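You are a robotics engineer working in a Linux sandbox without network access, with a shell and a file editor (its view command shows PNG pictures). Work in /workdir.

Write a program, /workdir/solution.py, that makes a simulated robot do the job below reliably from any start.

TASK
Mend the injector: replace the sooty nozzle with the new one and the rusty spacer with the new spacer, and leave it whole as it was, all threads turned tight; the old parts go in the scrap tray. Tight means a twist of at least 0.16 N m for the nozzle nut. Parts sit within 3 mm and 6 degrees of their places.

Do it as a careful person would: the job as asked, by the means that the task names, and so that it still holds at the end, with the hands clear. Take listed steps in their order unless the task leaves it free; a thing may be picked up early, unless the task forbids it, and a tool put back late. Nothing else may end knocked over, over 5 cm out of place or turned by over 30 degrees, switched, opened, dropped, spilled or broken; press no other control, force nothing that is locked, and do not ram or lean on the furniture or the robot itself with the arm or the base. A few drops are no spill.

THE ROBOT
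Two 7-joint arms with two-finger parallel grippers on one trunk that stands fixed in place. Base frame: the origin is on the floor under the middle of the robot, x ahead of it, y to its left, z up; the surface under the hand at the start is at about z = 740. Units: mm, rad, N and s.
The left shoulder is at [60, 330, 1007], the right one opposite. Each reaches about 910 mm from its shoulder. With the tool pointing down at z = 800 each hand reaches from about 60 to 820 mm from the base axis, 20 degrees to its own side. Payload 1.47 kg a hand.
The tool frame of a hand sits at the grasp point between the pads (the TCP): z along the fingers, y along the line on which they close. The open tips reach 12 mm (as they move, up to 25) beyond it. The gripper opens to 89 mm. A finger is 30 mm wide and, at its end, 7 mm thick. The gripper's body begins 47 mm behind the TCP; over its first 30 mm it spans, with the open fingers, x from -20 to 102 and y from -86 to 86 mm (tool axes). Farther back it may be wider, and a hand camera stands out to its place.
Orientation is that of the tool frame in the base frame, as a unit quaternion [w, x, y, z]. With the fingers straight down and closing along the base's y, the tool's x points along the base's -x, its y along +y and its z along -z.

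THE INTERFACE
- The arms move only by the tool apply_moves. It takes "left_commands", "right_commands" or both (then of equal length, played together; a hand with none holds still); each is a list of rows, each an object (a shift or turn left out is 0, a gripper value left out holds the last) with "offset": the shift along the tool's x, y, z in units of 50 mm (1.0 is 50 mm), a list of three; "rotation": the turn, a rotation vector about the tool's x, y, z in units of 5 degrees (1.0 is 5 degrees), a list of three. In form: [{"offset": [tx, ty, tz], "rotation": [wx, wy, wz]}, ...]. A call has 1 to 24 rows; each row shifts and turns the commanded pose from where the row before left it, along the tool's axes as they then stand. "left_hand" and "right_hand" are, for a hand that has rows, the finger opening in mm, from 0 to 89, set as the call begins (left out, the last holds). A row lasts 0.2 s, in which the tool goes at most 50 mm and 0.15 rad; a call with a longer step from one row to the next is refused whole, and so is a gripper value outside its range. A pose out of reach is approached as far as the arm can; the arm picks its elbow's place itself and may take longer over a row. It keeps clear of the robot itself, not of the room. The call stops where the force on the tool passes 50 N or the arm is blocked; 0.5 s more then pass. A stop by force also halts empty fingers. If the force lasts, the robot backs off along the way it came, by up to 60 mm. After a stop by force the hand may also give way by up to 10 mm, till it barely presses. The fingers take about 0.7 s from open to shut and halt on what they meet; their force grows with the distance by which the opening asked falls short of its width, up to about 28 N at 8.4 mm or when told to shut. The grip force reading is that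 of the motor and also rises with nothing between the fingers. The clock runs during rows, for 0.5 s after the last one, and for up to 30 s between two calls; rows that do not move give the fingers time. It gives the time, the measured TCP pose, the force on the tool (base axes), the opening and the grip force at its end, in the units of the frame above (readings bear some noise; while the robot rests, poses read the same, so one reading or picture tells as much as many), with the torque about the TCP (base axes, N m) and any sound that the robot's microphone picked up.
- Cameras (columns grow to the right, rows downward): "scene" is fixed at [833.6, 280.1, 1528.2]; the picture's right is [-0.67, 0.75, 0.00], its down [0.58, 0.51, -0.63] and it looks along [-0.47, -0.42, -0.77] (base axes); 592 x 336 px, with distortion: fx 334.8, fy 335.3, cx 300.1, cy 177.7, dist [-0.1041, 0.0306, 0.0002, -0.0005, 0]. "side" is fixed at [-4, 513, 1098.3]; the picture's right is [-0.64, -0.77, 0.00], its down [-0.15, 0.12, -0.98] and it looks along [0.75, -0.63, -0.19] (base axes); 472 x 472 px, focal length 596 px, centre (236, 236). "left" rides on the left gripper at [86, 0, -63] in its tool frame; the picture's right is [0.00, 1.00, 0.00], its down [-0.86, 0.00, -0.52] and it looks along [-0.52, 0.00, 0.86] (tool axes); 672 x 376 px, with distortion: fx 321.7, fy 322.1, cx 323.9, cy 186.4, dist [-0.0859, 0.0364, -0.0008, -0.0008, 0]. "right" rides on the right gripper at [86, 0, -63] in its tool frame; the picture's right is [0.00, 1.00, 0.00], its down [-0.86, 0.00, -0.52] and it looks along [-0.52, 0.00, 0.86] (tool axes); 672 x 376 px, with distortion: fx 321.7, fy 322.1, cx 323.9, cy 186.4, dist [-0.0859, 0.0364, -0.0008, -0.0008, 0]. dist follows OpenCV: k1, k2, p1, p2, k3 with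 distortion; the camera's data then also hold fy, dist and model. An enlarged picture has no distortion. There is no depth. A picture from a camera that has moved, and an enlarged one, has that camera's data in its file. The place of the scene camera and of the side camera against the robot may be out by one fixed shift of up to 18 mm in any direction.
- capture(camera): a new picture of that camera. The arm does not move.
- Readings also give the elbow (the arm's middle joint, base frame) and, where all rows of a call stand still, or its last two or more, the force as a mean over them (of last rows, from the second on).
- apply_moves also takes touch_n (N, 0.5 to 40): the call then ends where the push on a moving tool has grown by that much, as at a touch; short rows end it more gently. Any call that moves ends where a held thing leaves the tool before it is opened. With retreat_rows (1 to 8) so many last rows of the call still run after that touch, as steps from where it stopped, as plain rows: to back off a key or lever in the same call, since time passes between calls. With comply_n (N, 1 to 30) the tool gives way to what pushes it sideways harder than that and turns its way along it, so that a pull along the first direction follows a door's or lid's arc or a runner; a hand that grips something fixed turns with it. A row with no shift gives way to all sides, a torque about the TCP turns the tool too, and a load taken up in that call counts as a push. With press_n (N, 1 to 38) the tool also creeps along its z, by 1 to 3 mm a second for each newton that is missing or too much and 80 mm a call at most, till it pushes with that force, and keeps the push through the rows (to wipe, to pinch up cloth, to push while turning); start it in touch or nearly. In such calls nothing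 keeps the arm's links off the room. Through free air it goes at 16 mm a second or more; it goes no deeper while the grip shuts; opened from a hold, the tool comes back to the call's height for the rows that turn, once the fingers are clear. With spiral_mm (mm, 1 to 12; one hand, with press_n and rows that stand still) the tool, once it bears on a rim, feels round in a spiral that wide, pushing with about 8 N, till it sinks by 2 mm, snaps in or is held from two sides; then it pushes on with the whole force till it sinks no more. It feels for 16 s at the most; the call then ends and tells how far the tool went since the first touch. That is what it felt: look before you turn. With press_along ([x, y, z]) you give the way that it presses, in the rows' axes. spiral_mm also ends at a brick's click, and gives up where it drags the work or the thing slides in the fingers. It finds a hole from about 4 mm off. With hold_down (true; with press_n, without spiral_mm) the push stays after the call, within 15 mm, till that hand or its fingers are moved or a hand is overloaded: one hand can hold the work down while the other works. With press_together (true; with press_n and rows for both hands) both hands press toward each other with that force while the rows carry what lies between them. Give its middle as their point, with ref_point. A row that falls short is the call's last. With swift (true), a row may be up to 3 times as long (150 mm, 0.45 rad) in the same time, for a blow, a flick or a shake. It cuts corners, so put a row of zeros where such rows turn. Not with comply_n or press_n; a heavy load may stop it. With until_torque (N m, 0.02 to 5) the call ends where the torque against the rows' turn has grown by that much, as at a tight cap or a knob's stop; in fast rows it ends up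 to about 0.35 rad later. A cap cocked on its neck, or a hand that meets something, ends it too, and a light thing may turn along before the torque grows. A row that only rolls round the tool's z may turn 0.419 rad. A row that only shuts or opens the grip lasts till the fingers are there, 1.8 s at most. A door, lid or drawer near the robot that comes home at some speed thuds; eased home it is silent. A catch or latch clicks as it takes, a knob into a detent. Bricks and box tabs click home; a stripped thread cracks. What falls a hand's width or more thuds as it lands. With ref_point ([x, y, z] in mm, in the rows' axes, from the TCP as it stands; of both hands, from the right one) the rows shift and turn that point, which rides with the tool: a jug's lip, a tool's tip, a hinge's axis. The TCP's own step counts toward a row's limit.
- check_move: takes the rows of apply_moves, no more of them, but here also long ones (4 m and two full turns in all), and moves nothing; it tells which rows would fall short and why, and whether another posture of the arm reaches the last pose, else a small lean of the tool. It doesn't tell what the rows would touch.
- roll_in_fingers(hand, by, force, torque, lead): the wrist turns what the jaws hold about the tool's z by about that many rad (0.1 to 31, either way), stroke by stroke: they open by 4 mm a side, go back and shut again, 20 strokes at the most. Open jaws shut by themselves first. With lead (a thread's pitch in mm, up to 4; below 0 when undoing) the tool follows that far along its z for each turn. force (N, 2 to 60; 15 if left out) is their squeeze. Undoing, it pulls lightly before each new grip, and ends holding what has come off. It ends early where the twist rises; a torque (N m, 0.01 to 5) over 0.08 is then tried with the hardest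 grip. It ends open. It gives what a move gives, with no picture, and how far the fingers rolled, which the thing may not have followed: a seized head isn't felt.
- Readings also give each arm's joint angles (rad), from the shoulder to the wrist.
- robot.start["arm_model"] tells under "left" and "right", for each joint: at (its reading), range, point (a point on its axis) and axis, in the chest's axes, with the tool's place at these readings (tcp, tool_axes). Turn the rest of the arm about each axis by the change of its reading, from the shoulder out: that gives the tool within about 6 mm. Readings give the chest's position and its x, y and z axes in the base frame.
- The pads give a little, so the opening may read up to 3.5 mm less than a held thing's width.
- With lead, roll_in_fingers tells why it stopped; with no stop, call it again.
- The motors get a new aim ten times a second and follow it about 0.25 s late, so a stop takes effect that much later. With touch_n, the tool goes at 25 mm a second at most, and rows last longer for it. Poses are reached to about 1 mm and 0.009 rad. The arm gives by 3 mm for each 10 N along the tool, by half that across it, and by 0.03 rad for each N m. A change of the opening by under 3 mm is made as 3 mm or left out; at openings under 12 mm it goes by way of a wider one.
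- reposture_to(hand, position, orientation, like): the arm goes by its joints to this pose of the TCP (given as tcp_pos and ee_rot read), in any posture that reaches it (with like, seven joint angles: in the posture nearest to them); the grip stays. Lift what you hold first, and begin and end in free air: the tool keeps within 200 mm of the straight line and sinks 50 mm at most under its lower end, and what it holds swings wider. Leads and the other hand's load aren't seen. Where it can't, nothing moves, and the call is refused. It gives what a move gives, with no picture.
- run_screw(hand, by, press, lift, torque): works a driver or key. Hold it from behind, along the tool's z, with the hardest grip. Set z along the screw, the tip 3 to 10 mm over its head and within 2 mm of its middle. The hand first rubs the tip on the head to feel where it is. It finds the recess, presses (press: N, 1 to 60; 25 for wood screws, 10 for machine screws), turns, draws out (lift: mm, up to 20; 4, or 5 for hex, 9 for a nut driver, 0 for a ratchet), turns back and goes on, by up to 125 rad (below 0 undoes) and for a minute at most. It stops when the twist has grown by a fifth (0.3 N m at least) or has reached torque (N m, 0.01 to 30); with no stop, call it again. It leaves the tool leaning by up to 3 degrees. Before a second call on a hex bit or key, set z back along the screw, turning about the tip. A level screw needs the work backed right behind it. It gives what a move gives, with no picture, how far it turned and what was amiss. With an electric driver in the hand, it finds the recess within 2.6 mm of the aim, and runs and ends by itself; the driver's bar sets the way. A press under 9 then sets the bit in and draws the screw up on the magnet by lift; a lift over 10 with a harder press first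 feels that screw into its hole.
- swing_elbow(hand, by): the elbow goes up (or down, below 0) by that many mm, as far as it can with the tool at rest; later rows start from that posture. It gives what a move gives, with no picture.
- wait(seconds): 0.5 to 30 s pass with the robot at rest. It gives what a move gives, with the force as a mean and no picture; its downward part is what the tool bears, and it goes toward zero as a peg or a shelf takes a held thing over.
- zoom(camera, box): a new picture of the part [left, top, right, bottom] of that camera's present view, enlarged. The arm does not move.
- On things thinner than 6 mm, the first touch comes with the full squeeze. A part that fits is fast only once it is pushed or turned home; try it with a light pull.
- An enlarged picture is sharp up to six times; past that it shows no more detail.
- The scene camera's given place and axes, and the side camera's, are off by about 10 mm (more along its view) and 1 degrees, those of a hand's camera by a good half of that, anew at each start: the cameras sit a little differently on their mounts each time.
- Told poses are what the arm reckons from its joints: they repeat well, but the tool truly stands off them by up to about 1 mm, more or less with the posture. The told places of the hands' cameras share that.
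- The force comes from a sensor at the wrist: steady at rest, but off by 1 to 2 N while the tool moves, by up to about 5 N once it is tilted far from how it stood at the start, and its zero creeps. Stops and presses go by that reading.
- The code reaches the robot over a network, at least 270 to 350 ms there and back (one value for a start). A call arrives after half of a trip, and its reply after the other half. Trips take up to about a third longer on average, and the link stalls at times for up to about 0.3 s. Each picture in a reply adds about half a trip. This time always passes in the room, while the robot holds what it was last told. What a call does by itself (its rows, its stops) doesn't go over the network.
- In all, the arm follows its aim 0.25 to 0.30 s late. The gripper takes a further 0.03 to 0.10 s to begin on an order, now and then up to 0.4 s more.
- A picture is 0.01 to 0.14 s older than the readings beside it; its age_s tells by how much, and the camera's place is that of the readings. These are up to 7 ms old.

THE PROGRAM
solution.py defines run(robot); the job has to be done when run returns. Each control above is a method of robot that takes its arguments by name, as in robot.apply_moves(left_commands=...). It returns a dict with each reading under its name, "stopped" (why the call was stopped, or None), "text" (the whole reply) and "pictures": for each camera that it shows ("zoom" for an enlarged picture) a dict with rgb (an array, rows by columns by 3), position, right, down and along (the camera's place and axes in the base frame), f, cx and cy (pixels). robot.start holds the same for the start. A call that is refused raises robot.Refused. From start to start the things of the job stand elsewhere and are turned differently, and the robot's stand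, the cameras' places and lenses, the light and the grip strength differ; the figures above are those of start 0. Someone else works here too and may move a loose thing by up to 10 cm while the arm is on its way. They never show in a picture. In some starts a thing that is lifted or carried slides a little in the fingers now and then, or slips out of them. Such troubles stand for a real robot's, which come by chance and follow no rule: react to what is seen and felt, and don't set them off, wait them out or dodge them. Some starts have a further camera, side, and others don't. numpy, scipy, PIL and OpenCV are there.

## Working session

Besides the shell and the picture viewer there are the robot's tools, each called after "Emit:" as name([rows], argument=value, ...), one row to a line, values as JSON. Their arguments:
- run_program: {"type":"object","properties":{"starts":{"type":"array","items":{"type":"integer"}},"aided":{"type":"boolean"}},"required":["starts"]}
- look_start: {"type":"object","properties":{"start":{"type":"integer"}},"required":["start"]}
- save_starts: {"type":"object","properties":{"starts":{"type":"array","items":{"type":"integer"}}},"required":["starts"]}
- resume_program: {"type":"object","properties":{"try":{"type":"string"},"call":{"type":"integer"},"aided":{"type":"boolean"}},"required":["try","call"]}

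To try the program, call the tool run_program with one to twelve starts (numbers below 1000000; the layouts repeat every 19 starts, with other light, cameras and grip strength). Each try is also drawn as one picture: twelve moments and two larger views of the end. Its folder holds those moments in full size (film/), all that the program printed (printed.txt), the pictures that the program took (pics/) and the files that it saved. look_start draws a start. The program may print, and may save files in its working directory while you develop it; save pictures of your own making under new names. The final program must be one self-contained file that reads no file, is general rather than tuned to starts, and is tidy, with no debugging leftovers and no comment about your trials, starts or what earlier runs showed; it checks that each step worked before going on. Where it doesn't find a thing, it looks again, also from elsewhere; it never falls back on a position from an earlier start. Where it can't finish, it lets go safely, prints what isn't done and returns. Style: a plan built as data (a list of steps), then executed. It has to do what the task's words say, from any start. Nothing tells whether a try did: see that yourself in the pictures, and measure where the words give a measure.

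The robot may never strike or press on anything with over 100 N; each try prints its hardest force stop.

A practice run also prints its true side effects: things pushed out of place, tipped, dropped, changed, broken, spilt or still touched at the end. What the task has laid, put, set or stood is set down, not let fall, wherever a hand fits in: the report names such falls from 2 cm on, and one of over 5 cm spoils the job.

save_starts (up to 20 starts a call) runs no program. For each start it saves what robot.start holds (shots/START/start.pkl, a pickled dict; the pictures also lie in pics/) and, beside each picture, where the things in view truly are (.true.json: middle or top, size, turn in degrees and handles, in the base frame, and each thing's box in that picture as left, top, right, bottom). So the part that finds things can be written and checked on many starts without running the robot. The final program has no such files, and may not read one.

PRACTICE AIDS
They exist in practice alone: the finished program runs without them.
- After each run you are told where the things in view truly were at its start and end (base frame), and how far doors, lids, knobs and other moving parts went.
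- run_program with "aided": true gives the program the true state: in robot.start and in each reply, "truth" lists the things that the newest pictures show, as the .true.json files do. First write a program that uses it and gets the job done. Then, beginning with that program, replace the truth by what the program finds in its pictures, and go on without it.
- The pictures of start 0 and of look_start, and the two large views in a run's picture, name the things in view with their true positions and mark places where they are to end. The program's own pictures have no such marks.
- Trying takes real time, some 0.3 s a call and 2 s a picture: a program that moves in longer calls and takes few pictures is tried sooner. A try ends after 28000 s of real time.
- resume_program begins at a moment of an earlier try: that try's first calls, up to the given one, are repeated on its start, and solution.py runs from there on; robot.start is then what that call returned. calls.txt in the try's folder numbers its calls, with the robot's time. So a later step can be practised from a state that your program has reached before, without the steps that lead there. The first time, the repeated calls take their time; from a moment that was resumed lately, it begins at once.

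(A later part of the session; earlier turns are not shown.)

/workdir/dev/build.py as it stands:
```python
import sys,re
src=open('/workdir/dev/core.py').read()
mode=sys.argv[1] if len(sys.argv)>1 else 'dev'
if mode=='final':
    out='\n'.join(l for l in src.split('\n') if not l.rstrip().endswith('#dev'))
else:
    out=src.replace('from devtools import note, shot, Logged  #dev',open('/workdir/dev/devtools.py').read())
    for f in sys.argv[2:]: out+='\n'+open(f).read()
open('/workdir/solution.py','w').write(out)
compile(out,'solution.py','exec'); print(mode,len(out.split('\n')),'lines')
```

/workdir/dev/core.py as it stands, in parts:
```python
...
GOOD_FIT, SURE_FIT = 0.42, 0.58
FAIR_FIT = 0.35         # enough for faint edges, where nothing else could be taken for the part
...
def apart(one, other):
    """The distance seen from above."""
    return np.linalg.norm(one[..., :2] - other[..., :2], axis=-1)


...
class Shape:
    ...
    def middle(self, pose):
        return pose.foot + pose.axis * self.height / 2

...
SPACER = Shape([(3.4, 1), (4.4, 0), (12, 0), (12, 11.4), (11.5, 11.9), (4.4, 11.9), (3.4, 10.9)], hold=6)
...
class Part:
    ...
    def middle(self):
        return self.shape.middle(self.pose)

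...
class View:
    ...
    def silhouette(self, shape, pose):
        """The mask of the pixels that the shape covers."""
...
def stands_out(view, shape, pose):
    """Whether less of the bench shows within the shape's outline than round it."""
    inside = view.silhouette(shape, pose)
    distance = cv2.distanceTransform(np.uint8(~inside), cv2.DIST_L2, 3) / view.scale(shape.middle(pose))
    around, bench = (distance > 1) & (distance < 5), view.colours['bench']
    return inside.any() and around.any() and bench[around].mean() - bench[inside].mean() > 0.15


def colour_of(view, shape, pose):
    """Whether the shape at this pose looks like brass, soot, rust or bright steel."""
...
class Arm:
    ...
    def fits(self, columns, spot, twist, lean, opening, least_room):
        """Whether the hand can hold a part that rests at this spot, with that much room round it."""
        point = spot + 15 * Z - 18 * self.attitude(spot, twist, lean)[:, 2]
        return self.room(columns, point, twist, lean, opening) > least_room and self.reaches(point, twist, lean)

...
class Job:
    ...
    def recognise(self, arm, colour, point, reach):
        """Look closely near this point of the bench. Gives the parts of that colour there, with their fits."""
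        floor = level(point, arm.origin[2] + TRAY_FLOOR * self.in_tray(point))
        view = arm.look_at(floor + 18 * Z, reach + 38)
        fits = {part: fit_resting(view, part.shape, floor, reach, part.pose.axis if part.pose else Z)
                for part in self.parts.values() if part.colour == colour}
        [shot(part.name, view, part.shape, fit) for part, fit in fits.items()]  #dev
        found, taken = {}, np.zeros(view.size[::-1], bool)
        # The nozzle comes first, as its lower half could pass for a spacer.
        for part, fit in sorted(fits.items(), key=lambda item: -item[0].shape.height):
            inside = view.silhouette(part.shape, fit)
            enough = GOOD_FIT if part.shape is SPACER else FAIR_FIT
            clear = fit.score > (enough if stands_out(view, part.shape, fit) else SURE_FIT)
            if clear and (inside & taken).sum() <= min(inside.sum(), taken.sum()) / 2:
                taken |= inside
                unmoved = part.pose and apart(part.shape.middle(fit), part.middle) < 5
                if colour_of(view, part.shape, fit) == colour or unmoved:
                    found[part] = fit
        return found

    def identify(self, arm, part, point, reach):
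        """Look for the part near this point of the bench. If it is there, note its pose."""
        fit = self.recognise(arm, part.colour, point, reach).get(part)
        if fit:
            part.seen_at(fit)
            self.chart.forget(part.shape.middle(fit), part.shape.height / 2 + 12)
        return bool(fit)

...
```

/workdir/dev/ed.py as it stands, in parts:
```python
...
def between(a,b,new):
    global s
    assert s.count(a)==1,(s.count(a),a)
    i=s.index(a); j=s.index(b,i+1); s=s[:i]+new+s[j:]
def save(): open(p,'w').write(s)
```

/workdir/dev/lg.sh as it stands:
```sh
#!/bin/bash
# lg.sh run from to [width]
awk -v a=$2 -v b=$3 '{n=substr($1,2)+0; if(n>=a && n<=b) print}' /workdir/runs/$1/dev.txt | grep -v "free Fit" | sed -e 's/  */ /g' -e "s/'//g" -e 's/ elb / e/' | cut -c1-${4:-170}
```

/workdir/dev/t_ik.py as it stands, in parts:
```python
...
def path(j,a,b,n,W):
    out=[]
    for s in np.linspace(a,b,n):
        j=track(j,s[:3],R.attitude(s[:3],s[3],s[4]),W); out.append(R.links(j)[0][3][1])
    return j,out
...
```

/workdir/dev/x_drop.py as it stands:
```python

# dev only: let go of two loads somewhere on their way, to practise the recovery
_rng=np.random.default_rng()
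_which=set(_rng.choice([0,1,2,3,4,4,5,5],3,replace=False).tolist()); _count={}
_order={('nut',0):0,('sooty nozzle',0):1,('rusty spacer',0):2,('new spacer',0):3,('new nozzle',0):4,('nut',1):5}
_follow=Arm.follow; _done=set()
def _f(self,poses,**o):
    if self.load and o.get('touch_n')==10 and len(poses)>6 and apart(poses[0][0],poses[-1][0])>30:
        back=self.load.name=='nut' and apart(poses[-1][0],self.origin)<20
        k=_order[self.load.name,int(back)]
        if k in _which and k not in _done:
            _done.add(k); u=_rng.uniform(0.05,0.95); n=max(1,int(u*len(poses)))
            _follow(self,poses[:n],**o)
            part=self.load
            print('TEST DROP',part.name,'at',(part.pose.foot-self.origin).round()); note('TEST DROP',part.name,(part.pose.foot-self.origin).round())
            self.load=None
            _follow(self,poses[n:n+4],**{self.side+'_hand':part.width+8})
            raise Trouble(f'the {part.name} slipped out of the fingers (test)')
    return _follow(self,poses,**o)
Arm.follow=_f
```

```bash
cd /workdir; cat > /tmp/e.py <<'EOF'
import sys; sys.path.insert(0,'dev'); from ed import *
between('''        # The nozzle comes first''','''    def identify(''','''        # The nozzle comes first, as its lower half could pass for a spacer.
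        for part, fit in sorted(fits.items(), key=lambda item: -item[0].shape.height):
            inside = view.silhouette(part.shape, fit)
            unmoved = part.pose and apart(part.shape.middle(fit), part.middle) < 5
            enough = FAIR_FIT if unmoved or stands_out(view, part.shape, fit) else SURE_FIT
            if part.shape is SPACER:    # its plain outline also fits the corners of other things
                enough = max(enough, GOOD_FIT if unmoved else 0.54)
            if fit.score > enough and (inside & taken).sum() <= min(inside.sum(), taken.sum()) / 2:
                taken |= inside
                if unmoved or colour_of(view, part.shape, fit) == colour:
                    found[part] = fit
        return found

''')
rep('''    """Whether less of the bench shows within the shape's outline than round it."""''','''    """Whether the bench shows round the shape's outline, and less of it within."""''')
rep('''bench[around].mean() - bench[inside].mean() > 0.15''','''bench[around].mean() > max(bench[inside].mean() + 0.15, 0.55)''')
save()
EOF
python /tmp/e.py; sed -n '/def recognise/,/def identify/p' dev/core.py; python dev/build.py dev dev/x_drop.py; cp dev/core.py dev/core_v18.py
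```

```text
    def recognise(self, arm, colour, point, reach):
        """Look closely near this point of the bench. Gives the parts of that colour there, with their fits."""
        floor = level(point, arm.origin[2] + TRAY_FLOOR * self.in_tray(point))
        view = arm.look_at(floor + 18 * Z, reach + 38)
        fits = {part: fit_resting(view, part.shape, floor, reach, part.pose.axis if part.pose else Z)
                for part in self.parts.values() if part.colour == colour}
        [shot(part.name, view, part.shape, fit) for part, fit in fits.items()]  #dev
        found, taken = {}, np.zeros(view.size[::-1], bool)
        # The nozzle comes first, as its lower half could pass for a spacer.
        for part, fit in sorted(fits.items(), key=lambda item: -item[0].shape.height):
            inside = view.silhouette(part.shape, fit)
            unmoved = part.pose and apart(part.shape.middle(fit), part.middle) < 5
            enough = FAIR_FIT if unmoved or stands_out(view, part.shape, fit) else SURE_FIT
            if part.shape is SPACER:    # its plain outline also fits the corners of other things
                enough = max(enough, GOOD_FIT if unmoved else 0.54)
            if fit.score > enough and (inside & taken).sum() <= min(inside.sum(), taken.sum()) / 2:
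                taken |= inside
                if unmoved or colour_of(view, part.shape, fit) == colour:
                    found[part] = fit
        return found

    def identify(self, arm, part, point, reach):
dev 1550 lines
```

Emit:
run_program(starts=[1,4,5,6,7,8], aided=true)

```text
start 1: the program ran to its end; ended at 108 s after 41 calls; force stops 0; side effects: pressed on hull pipework with the arm or base; picture: runs/020_start1/film.png
truly, at the start (base frame, mm): new spacer middle [464.0, -81.0, 746.0], turned -3.0 degrees; new nozzle middle [523.0, 173.0, 767.0], turned 27.0 degrees; nozzle nut middle [575.0, -30.0, 849.0], turned -90.0 degrees; sooty nozzle middle [575.0, -30.0, 874.0], turned -90.0 degrees; scrap tray top [605.0, -250.0, 744.0], turned -90.0 degrees; scrap tray middle [605.0, -250.0, 755.0], turned -90.0 degrees
truly, at the end (base frame, mm): new spacer middle [464.0, -81.0, 746.0], turned -3.0 degrees; new nozzle middle [523.0, 173.0, 767.0], turned 27.0 degrees; nozzle nut middle [575.0, -30.0, 849.0], turned -90.0 degrees; sooty nozzle middle [575.0, -30.0, 874.0], turned -90.0 degrees; scrap tray top [605.0, -250.0, 744.0], turned -90.0 degrees; scrap tray middle [605.0, -250.0, 755.0], turned -90.0 degrees; spacer spring middle [480.0, 465.0, 750.0], turned -90.0 degrees
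blocked (upper arm on something outside); the commanded pose is now the measured one']
find_injector: stopped (left hand): the arm was blocked (upper arm on something outside); the commanded pose is now the measured one
!!! [32 82s]          l repos {} [271.2, 443.2, 1134.8] F [-0.4, 0.0, 0.1] o 88.8 elb 295.1 ['the left upper arm leant on something, up to 31 N', 'stopped (left hand): the arm was blocked (upper arm on something outside); the commanded pose is now the measured one']
find_injector: stopped (left hand): the arm was blocked (upper arm on something outside); the commanded pose is now the measured one
!!! [35 92s]          l repos {} [271.4, 440.2, 1135.6] F [-0.1, -0.1, -0.1] o 88.8 elb 291.1 ['the left upper arm leant on something, up to 76 N', 'stopped (left hand): the arm was blocked; the commanded pose is now the measured one']
find_injector: stopped (left hand): the arm was blocked; the commanded pose is now the measured one
Not done: the injector found; the left camera calibrated; the right camera calibrated; the tray and the new parts found; the nut taken off; the sooty nozzle scrapped; the rusty spacer scrapped; the new spacer fitted; the new nozzle fitted; the nut put on; the nut tightened; the sooty nozzle still in the tray; the rusty spacer still in the tray
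!!! [37 98s]          l repos {} [271.2, 442.0, 1136.2] F [0.0, -0.3, 0.2] o 88.8 elb 294.9 ['the left upper arm leant on something, up to 28 N', 'stopped (left hand): the arm was blocked (upper arm on something outside); the commanded pose is now the measured one']
stand_clear: stopped (left hand): the arm was blocked (upper arm on something outside); the commanded pose is now the measured one
!!! [39 103s]          l repos {} [270.6, 443.7, 1137.4] F [-0.3, 0.1, -0.1] o 88.8 elb 292.8 ['the left upper arm leant on something, up to 24 N', 'stopped (left hand): the arm was blocked (upper arm on something outside); the commanded pose is now the measured one']
stand_clear: stopped (left hand): the arm was blocked (upper arm on something outside); the commanded pose is now the measured one
!!! [41 108s]          l repos {} [270.9, 444.9, 1136.6] F [-0.1, -0.1, 0.2] o 88.8 elb 295.0 ['the left upper arm leant on something, up to 25 N', 'stopped (left hand): the arm was blocked (upper arm on something outside); the commanded pose is now the measured one']
stand_clear: stopped (left hand): the arm was blocked (upper arm on something outside); the commanded pose is now the measured one

start 4: the program ran to its end; ended at 1252 s after 504 calls; force stops 0; side effects: none; picture: runs/020_start4/film.png
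truly, at the start (base frame, mm): new spacer middle [376.0, 83.0, 746.0], turned 9.0 degrees; new nozzle middle [439.0, -96.0, 767.0], turned 153.0 degrees; nozzle nut middle [375.0, -30.0, 849.0], turned -90.0 degrees; sooty nozzle middle [375.0, -30.0, 874.0], turned -90.0 degrees; scrap tray top [514.0, 57.0, 744.0], turned -82.0 degrees; scrap tray middle [514.0, 57.0, 755.0], turned -82.0 degrees; shaft pedestal middle [411.0, 331.0, 749.0], turned -96.0 degrees; exhaust rocker middle [301.0, 325.0, 747.0], turned -6.0 degrees
truly, at the end (base frame, mm): new spacer middle [375.0, -30.0, 841.0], turned -1.0 degrees; new nozzle middle [375.0, -30.0, 874.0], turned -164.0 degrees; nozzle nut middle [375.0, -30.0, 849.0], turned -74.0 degrees; sooty nozzle middle [576.0, 52.0, 756.0], turned 24.0 degrees; rusty spacer middle [483.0, 54.0, 750.0], turned -127.0 degrees; scrap tray top [514.0, 57.0, 744.0], turned -82.0 degrees; spacer spring middle [280.0, 465.0, 750.0], turned -90.0 degrees; exhaust rocker middle [299.0, 396.0, 747.0], turned 2.0 degrees; end collar middle [280.0, 540.0, 744.0], turned -90.0 degrees; exhaust rocker middle [301.0, 325.0, 747.0], turned -6.0 degrees; exhaust rocker middle [414.0, 416.0, 747.0], turned 7.0 degrees; shaft pedestal middle [411.0, 331.0, 749.0], turned -96.0 degrees
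TEST DROP nut at [ 12. -53. 134.]
take_nut_off: the nut slipped out of the fingers (test)
TEST DROP sooty nozzle at [139.  75.  19.]
scrap: the sooty nozzle slipped out of the fingers (test)
TEST DROP new nozzle at [  5. -16. 133.]
fit: the new nozzle slipped out of the fingers (test)
fit: the fingers met something on the way to the new nozzle
fit: the fingers met something on the way to the new nozzle
The injector is mended and the old parts are in the scrap tray.

start 5: the program ran to its end; ended at 1599 s after 599 calls; force stops 0; side effects: none; picture: runs/020_start5/film.png
truly, at the start (base frame, mm): new spacer middle [278.0, 187.0, 746.0], turned 136.0 degrees; new nozzle middle [435.0, -102.0, 767.0], turned 63.0 degrees; nozzle nut middle [375.0, -30.0, 849.0], turned -90.0 degrees; sooty nozzle middle [375.0, -30.0, 874.0], turned -90.0 degrees; scrap tray top [405.0, -250.0, 744.0], turned -90.0 degrees; scrap tray middle [405.0, -250.0, 755.0], turned -90.0 degrees; shaft pedestal middle [411.0, 331.0, 749.0], turned -96.0 degrees; exhaust rocker middle [301.0, 325.0, 747.0], turned -6.0 degrees
truly, at the end (base frame, mm): new spacer middle [375.0, -30.0, 841.0], turned 116.0 degrees; new nozzle middle [375.0, -30.0, 874.0], turned 77.0 degrees; nozzle nut middle [375.0, -30.0, 849.0], turned 134.0 degrees; sooty nozzle middle [438.0, -249.0, 771.0], turned -133.0 degrees; rusty spacer middle [374.0, -248.0, 750.0], turned -135.0 degrees; scrap tray top [405.0, -250.0, 744.0], turned -90.0 degrees; spacer spring middle [280.0, 465.0, 750.0], turned -90.0 degrees; scrap tray middle [405.0, -250.0, 755.0], turned -90.0 degrees; exhaust rocker middle [299.0, 396.0, 747.0], turned 2.0 degrees; end collar middle [280.0, 540.0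, 744.0], turned -90.0 degrees; exhaust rocker middle [301.0, 325.0, 747.0], turned -6.0 degrees; exhaust rocker middle [414.0, 416.0, 747.0], turned 7.0 degrees; shaft pedestal middle [411.0, 331.0, 749.0], turned -96.0 degrees; leaflet middle [648.0, -60.0, 873.0], turned -87.0 degrees
take_nut_off: the nut turns without end
TEST DROP nut at [ 32.  54. 117.]
take_nut_off: the nut slipped out of the fingers (test)
TEST DROP new nozzle at [ 40. -48.  77.]
fit: the new nozzle slipped out of the fingers (test)
TEST DROP nut at [  6.  31. 174.]
fit: the nut slipped out of the fingers (test)
The injector is mended and the old parts are in the scrap tray.

start 6: the program ran to its end; ended at 1140 s after 454 calls; force stops 0; side effects: none; picture: runs/020_start6/film.png
truly, at the start (base frame, mm): new spacer middle [585.0, 135.0, 746.0], turned -66.0 degrees; new nozzle middle [513.0, 51.0, 767.0], turned 90.0 degrees; nozzle nut middle [475.0, -130.0, 849.0], turned -90.0 degrees; sooty nozzle middle [475.0, -130.0, 874.0], turned -90.0 degrees; scrap tray top [505.0, -350.0, 744.0], turned -90.0 degrees; exhaust rocker middle [401.0, 225.0, 747.0], turned -6.0 degrees; shaft pedestal middle [511.0, 231.0, 749.0], turned -96.0 degrees; exhaust rocker middle [399.0, 296.0, 747.0], turned 2.0 degrees; shaft nut middle [600.0, 240.0, 747.0], turned 90.0 degrees; exhaust rocker middle [514.0, 316.0, 747.0], turned 7.0 degrees; spacer spring middle [380.0, 365.0, 750.0], turned -90.0 degrees
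truly, at the end (base frame, mm): new spacer middle [475.0, -130.0, 841.0], turned -93.0 degrees; new nozzle middle [475.0, -130.0, 874.0], turned 93.0 degrees; nozzle nut middle [475.0, -130.0, 849.0], turned 175.0 degrees; sooty nozzle middle [538.0, -352.0, 771.0], turned -116.0 degrees; rusty spacer middle [475.0, -351.0, 750.0], turned -116.0 degrees; scrap tray top [505.0, -350.0, 744.0], turned -90.0 degrees; scrap tray middle [505.0, -350.0, 755.0], turned -90.0 degrees; end collar middle [380.0, 440.0, 744.0], turned -90.0 degrees; spacer spring middle [380.0, 365.0, 750.0], turned -90.0 degrees; inlet rocker middle [397.0, 585.0, 747.0], turned -5.0 degrees; exhaust rocker middle [399.0, 296.0, 747.0], turned 2.0 degrees
TEST DROP new nozzle at [ 36. 173.  18.]
fit: the new nozzle slipped out of the fingers (test)
TEST DROP nut at [ 15.  16. 179.]
fit: the nut slipped out of the fingers (test)
The injector is mended and the old parts are in the scrap tray.

start 7: the program ran to its end; ended at 110 s after 42 calls; force stops 0; side effects: none; picture: runs/020_start7/film.png
truly, at the start (base frame, mm): new spacer middle [664.0, -119.0, 746.0], turned 46.0 degrees; new nozzle middle [512.0, -139.0, 767.0], turned 64.0 degrees; nozzle nut middle [575.0, -30.0, 849.0], turned -90.0 degrees; sooty nozzle middle [575.0, -30.0, 874.0], turned -90.0 degrees; scrap tray top [605.0, -250.0, 744.0], turned -90.0 degrees
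truly, at the end (base frame, mm): new spacer middle [664.0, -119.0, 746.0], turned 46.0 degrees; new nozzle middle [512.0, -139.0, 767.0], turned 64.0 degrees; nozzle nut middle [575.0, -30.0, 849.0], turned -90.0 degrees; sooty nozzle middle [575.0, -30.0, 874.0], turned -90.0 degrees; scrap tray top [605.0, -250.0, 744.0], turned -90.0 degrees; scrap tray middle [605.0, -250.0, 755.0], turned -90.0 degrees; spacer spring middle [480.0, 465.0, 750.0], turned -90.0 degrees
 the measured one']
find_injector: stopped (left hand): the arm was blocked (upper arm on something outside); the commanded pose is now the measured one
!!! [33 85s]          l repos {} [271.6, 444.0, 1135.8] F [0.1, -0.5, -0.5] o 88.7 elb 293.0 ['the left upper arm leant on something, up to 32 N', 'stopped (left hand): the arm was blocked (upper arm on something outside); the commanded pose is now the measured one']
find_injector: stopped (left hand): the arm was blocked (upper arm on something outside); the commanded pose is now the measured one
!!! [36 93s]          l repos {} [272.1, 441.4, 1137.0] F [0.5, -0.5, -0.1] o 88.7 elb 290.8 ['the left upper arm leant on something, up to 69 N', 'stopped (left hand): the arm was blocked (upper arm on something outside); the commanded pose is now the measured one']
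find_injector: stopped (left hand): the arm was blocked (upper arm on something outside); the commanded pose is now the measured one
Not done: the injector found; the left camera calibrated; the right camera calibrated; the tray and the new parts found; the nut taken off; the sooty nozzle scrapped; the rusty spacer scrapped; the new spacer fitted; the new nozzle fitted; the nut put on; the nut tightened; the sooty nozzle still in the tray; the rusty spacer still in the tray
!!! [38 99s]          l repos {} [271.5, 442.2, 1135.9] F [0.2, -0.2, -0.3] o 88.7 elb 294.9 ['the left upper arm leant on something, up to 27 N', 'stopped (left hand): the arm was blocked (upper arm on something outside); the commanded pose is now the measured one']
stand_clear: stopped (left hand): the arm was blocked (upper arm on something outside); the commanded pose is now the measured one
!!! [40 104s]          l repos {} [270.9, 443.9, 1133.9] F [0.4, -0.3, -0.1] o 88.7 elb 292.9 ['the left upper arm leant on something, up to 23 N', 'stopped (left hand): the arm was blocked (upper arm on something outside); the commanded pose is now the measured one']
stand_clear: stopped (left hand): the arm was blocked (upper arm on something outside); the commanded pose is now the measured one
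!!! [42 110s]          l repos {} [271.2, 443.6, 1134.6] F [0.3, -0.3, -0.7] o 88.7 elb 294.0 ['the left upper arm leant on something, up to 43 N', 'stopped (left hand): the arm was blocked (upper arm on something outside); the commanded pose is now the measured one']
stand_clear: stopped (left hand): the arm was blocked (upper arm on something outside); the commanded pose is now the measured one

start 8: the program ran to its end; ended at 107 s after 42 calls; force stops 0; side effects: none; picture: runs/020_start8/film.png
truly, at the start (base frame, mm): new spacer middle [480.0, -9.0, 746.0], turned -74.0 degrees; new nozzle middle [506.0, 87.0, 767.0], turned -59.0 degrees; nozzle nut middle [575.0, -30.0, 849.0], turned -90.0 degrees; sooty nozzle middle [575.0, -30.0, 874.0], turned -90.0 degrees; scrap tray top [605.0, -250.0, 744.0], turned -90.0 degrees; exhaust rocker middle [501.0, 325.0, 747.0], turned -6.0 degrees
truly, at the end (base frame, mm): new spacer middle [480.0, -9.0, 746.0], turned -74.0 degrees; new nozzle middle [506.0, 87.0, 767.0], turned -59.0 degrees; nozzle nut middle [575.0, -30.0, 849.0], turned -90.0 degrees; sooty nozzle middle [575.0, -30.0, 874.0], turned -90.0 degrees; scrap tray top [605.0, -250.0, 744.0], turned -90.0 degrees; scrap tray middle [605.0, -250.0, 755.0], turned -90.0 degrees; spacer spring middle [480.0, 465.0, 750.0], turned -90.0 degrees
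the measured one']
find_injector: stopped (left hand): the arm was blocked (upper arm on something outside); the commanded pose is now the measured one
!!! [33 83s]          l repos {} [271.2, 442.9, 1135.2] F [0.0, -0.3, -0.1] o 88.8 elb 296.1 ['the left upper arm leant on something, up to 33 N', 'stopped (left hand): the arm was blocked (upper arm on something outside); the commanded pose is now the measured one']
find_injector: stopped (left hand): the arm was blocked (upper arm on something outside); the commanded pose is now the measured one
!!! [36 91s]          l repos {} [270.9, 443.2, 1135.0] F [-0.3, -0.3, -0.2] o 88.8 elb 294.1 ['the left upper arm leant on something, up to 26 N', 'stopped (left hand): the arm was blocked (upper arm on something outside); the commanded pose is now the measured one']
find_injector: stopped (left hand): the arm was blocked (upper arm on something outside); the commanded pose is now the measured one
Not done: the injector found; the left camera calibrated; the right camera calibrated; the tray and the new parts found; the nut taken off; the sooty nozzle scrapped; the rusty spacer scrapped; the new spacer fitted; the new nozzle fitted; the nut put on; the nut tightened; the sooty nozzle still in the tray; the rusty spacer still in the tray
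!!! [38 97s]          l repos {} [270.7, 443.8, 1134.8] F [-0.1, -0.2, 0.0] o 88.8 elb 294.9 ['the left upper arm leant on something, up to 25 N', 'stopped (left hand): the arm was blocked (upper arm on something outside); the commanded pose is now the measured one']
stand_clear: stopped (left hand): the arm was blocked (upper arm on something outside); the commanded pose is now the measured one
!!! [40 102s]          l repos {} [270.6, 444.2, 1135.6] F [-0.3, 0.1, -0.2] o 88.8 elb 294.9 ['the left upper arm leant on something, up to 28 N', 'stopped (left hand): the arm was blocked (upper arm on something outside); the commanded pose is now the measured one']
stand_clear: stopped (left hand): the arm was blocked (upper arm on something outside); the commanded pose is now the measured one
!!! [42 107s]          l repos {} [270.3, 444.2, 1134.2] F [-0.2, 0.0, -0.5] o 88.8 elb 293.7 ['the left upper arm leant on something, up to 26 N', 'stopped (left hand): the arm was blocked (upper arm on something outside); the commanded pose is now the measured one']
stand_clear: stopped (left hand): the arm was blocked (upper arm on something outside); the commanded pose is now the measured one
```

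```bash
cd /workdir; dev/lg.sh 020_start1 0 12 250; grep -n "park\|left" runs/020_start1/calls.txt | head -5; dev/lg.sh 020_start5 105 135 330 | grep -v "colour\|repos\|r apply {} " | head -30
```

```text
[0 0s] STEP the injector found
[1 2s] l repos {} [314.0, 304.5, 1146.3] F [-0.1, -0.1, 0.1] o 88.8 e343.9 []
[2 4s] l repos {} [298.5, 396.2, 1135.4] F [-0.1, 0.3, 0.2] o 88.8 e298.9 [the left upper arm leant on something, up to 32 N, stopped (left hand): the arm was blocked (upper arm on something outside); the commanded pose is now the measured one]
[3 7s] l wait {seconds: 2} [298.6, 395.9, 1135.5] F [-0.1, 0.0, 0.0] o 88.8 e298.9 []
[4 10s] l wait {seconds: 2} [298.6, 395.9, 1135.5] F [0.0, -0.1, 0.0] o 88.8 e298.9 []
[5 12s] l repos {} [292.5, 411.4, 1134.3] F [-0.2, -0.2, 0.3] o 88.8 e299.0 [the left upper arm leant on something, up to 24 N, stopped (left hand): the arm was blocked (upper arm on something outside); the commanded pose is now the measured one]
[6 15s] l wait {seconds: 2} [292.6, 411.3, 1134.3] F [-0.2, 0.0, 0.2] o 88.8 e299.0 []
[7 18s] l wait {seconds: 2} [292.6, 411.3, 1134.3] F [0.0, 0.0, 0.3] o 88.8 e299.0 []
[8 20s] l repos {} [286.5, 421.4, 1134.0] F [-0.2, 0.3, 0.1] o 88.8 e296.0 [the left upper arm leant on something, up to 23 N, stopped (left hand): the arm was blocked (upper arm on something outside); the commanded pose is now the measured one]
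[9 23s] l wait {seconds: 2} [286.4, 421.4, 1134.0] F [-0.1, -0.1, 0.2] o 88.8 e296.0 []
[10 26s] l wait {seconds: 2} [286.5, 421.4, 1134.0] F [-0.2, 0.0, 0.2] o 88.8 e296.0 []
[11 28s] l repos {} [281.4, 429.5, 1133.4] F [-0.1, -0.1, 0.3] o 88.8 e294.0 [the left upper arm leant on something, up to 27 N, stopped (left hand): the arm was blocked (upper arm on something outside); the commanded pose is now the measured one]
[12 31s] l wait {seconds: 2} [281.4, 429.4, 1133.4] F [0.0, -0.2, 0.5] o 88.8 e293.7 []
[105 172s] l apply {left_hand: 60} [269.4, 449.9, 1129.8] F [-0.1, 0.2, 0.0] o 59.9 e246.9 []
[110 180s] l apply {} [375.0, -28.7, 950.2] F [0.0, 0.3, -0.1] o 59.9 e282.1 []
[111 180s] fit on injector: nut 0.69 [375.25 -28.93 848.61] [0. 0. 1.] TRUE [375.0, -30.0, 849.0] 0
[112 183s] l apply {} [375.5, -28.7, 970.4] F [-0.2, 0.3, -0.2] o 59.9 e284.9 []
[113 184s] l apply {} [375.6, -28.5, 1002.4] F [0.0, 0.1, -0.2] o 59.9 e289.0 []
[115 186s] l apply {left_hand: np.float64(48.8)} [375.6, -28.6, 1002.3] F [0.1, 0.2, -0.1] o 48.7 e289.0 []
[116 192s] l apply {touch_n: 4} [375.4, -29.2, 884.7] F [0.0, 0.0, 0.0] o 48.7 e262.9 []
[117 194s] l apply {touch_n: 4} [375.1, -28.8, 864.4] F [0.1, 0.1, 0.0] o 48.7 e256.1 []
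[118 270s] l roll_ {by: -31, lead: -1.5, force: 40} [375.1, -29.7, 868.4] F [-0.4, 0.2, -0.2] o 52.4 e258.8 [fingers rolled: -15.376, strokes: 7]
[119 334s] l roll_ {by: -31, lead: -1.5, force: 40} [375.7, -29.7, 872.1] F [0.2, 0.3, -0.3] o 51.5 e263.1 [fingers rolled: -12.392, strokes: 5]
[120 396s] l roll_ {by: -31, lead: -1.5, force: 40} [373.6, -28.2, 875.2] F [-0.2, 0.1, 0.0] o 51.5 e235.8 [fingers rolled: -9.442, strokes: 6]
[121 466s] l roll_ {by: -31, lead: -1.5, force: 40} [375.1, -29.9, 879.4] F [0.0, 0.2, -0.2] o 51.2 e261.1 [fingers rolled: -12.235, strokes: 6]
[122 539s] l roll_ {by: -31, lead: -1.5, force: 40} [375.6, -29.4, 882.6] F [-0.3, 0.0, 0.0] o 52.4 e272.0 [fingers rolled: -5.376, strokes: 7]
[123 542s] l wait {seconds: 2} [375.6, -29.4, 882.7] F [-0.2, 0.0, -0.1] o 52.4 e272.0 []
[124 544s] l apply {} [375.4, -29.1, 902.9] F [-0.4, 0.0, -0.3] o 52.4 e277.1 []
[125 546s] l apply {} [375.6, -29.1, 1001.6] F [-0.2, 0.1, -0.3] o 52.4 e291.1 []
[126 547s] l apply {left_hand: 60} [375.5, -29.3, 1001.8] F [-0.3, 0.2, -0.1] o 60.5 e291.1 []
[128 552s] l apply {} [375.1, -28.7, 949.7] F [-0.2, -0.1, -0.1] o 60.5 e283.9 []
[129 552s] fit on injector: nut 0.69 [375.4 -28.8 853.98] [0. 0. 1.] TRUE [375.0, -30.0, 855.0] 0
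[130 554s] l apply {} [375.5, -28.8, 969.7] F [0.0, 0.1, -0.4] o 60.5 e287.1 []
[131 555s] l apply {} [375.0, -28.5, 1001.6] F [-0.1, 0.0, -0.8] o 60.5 e290.2 []
[133 558s] l apply {left_hand: np.float64(48.8)} [375.3, -29.0, 1002.3] F [0.0, 0.1, -0.2] o 48.4 e290.0 []
[134 564s] l apply {touch_n: 4} [375.3, -28.7, 883.5] F [-0.3, 0.1, -0.1] o 48.4 e272.0 []
[135 565s] l apply {touch_n: 4} [375.1, -28.8, 869.1] F [0.0, 0.0, 0.0] o 48.4 e268.0 []
```

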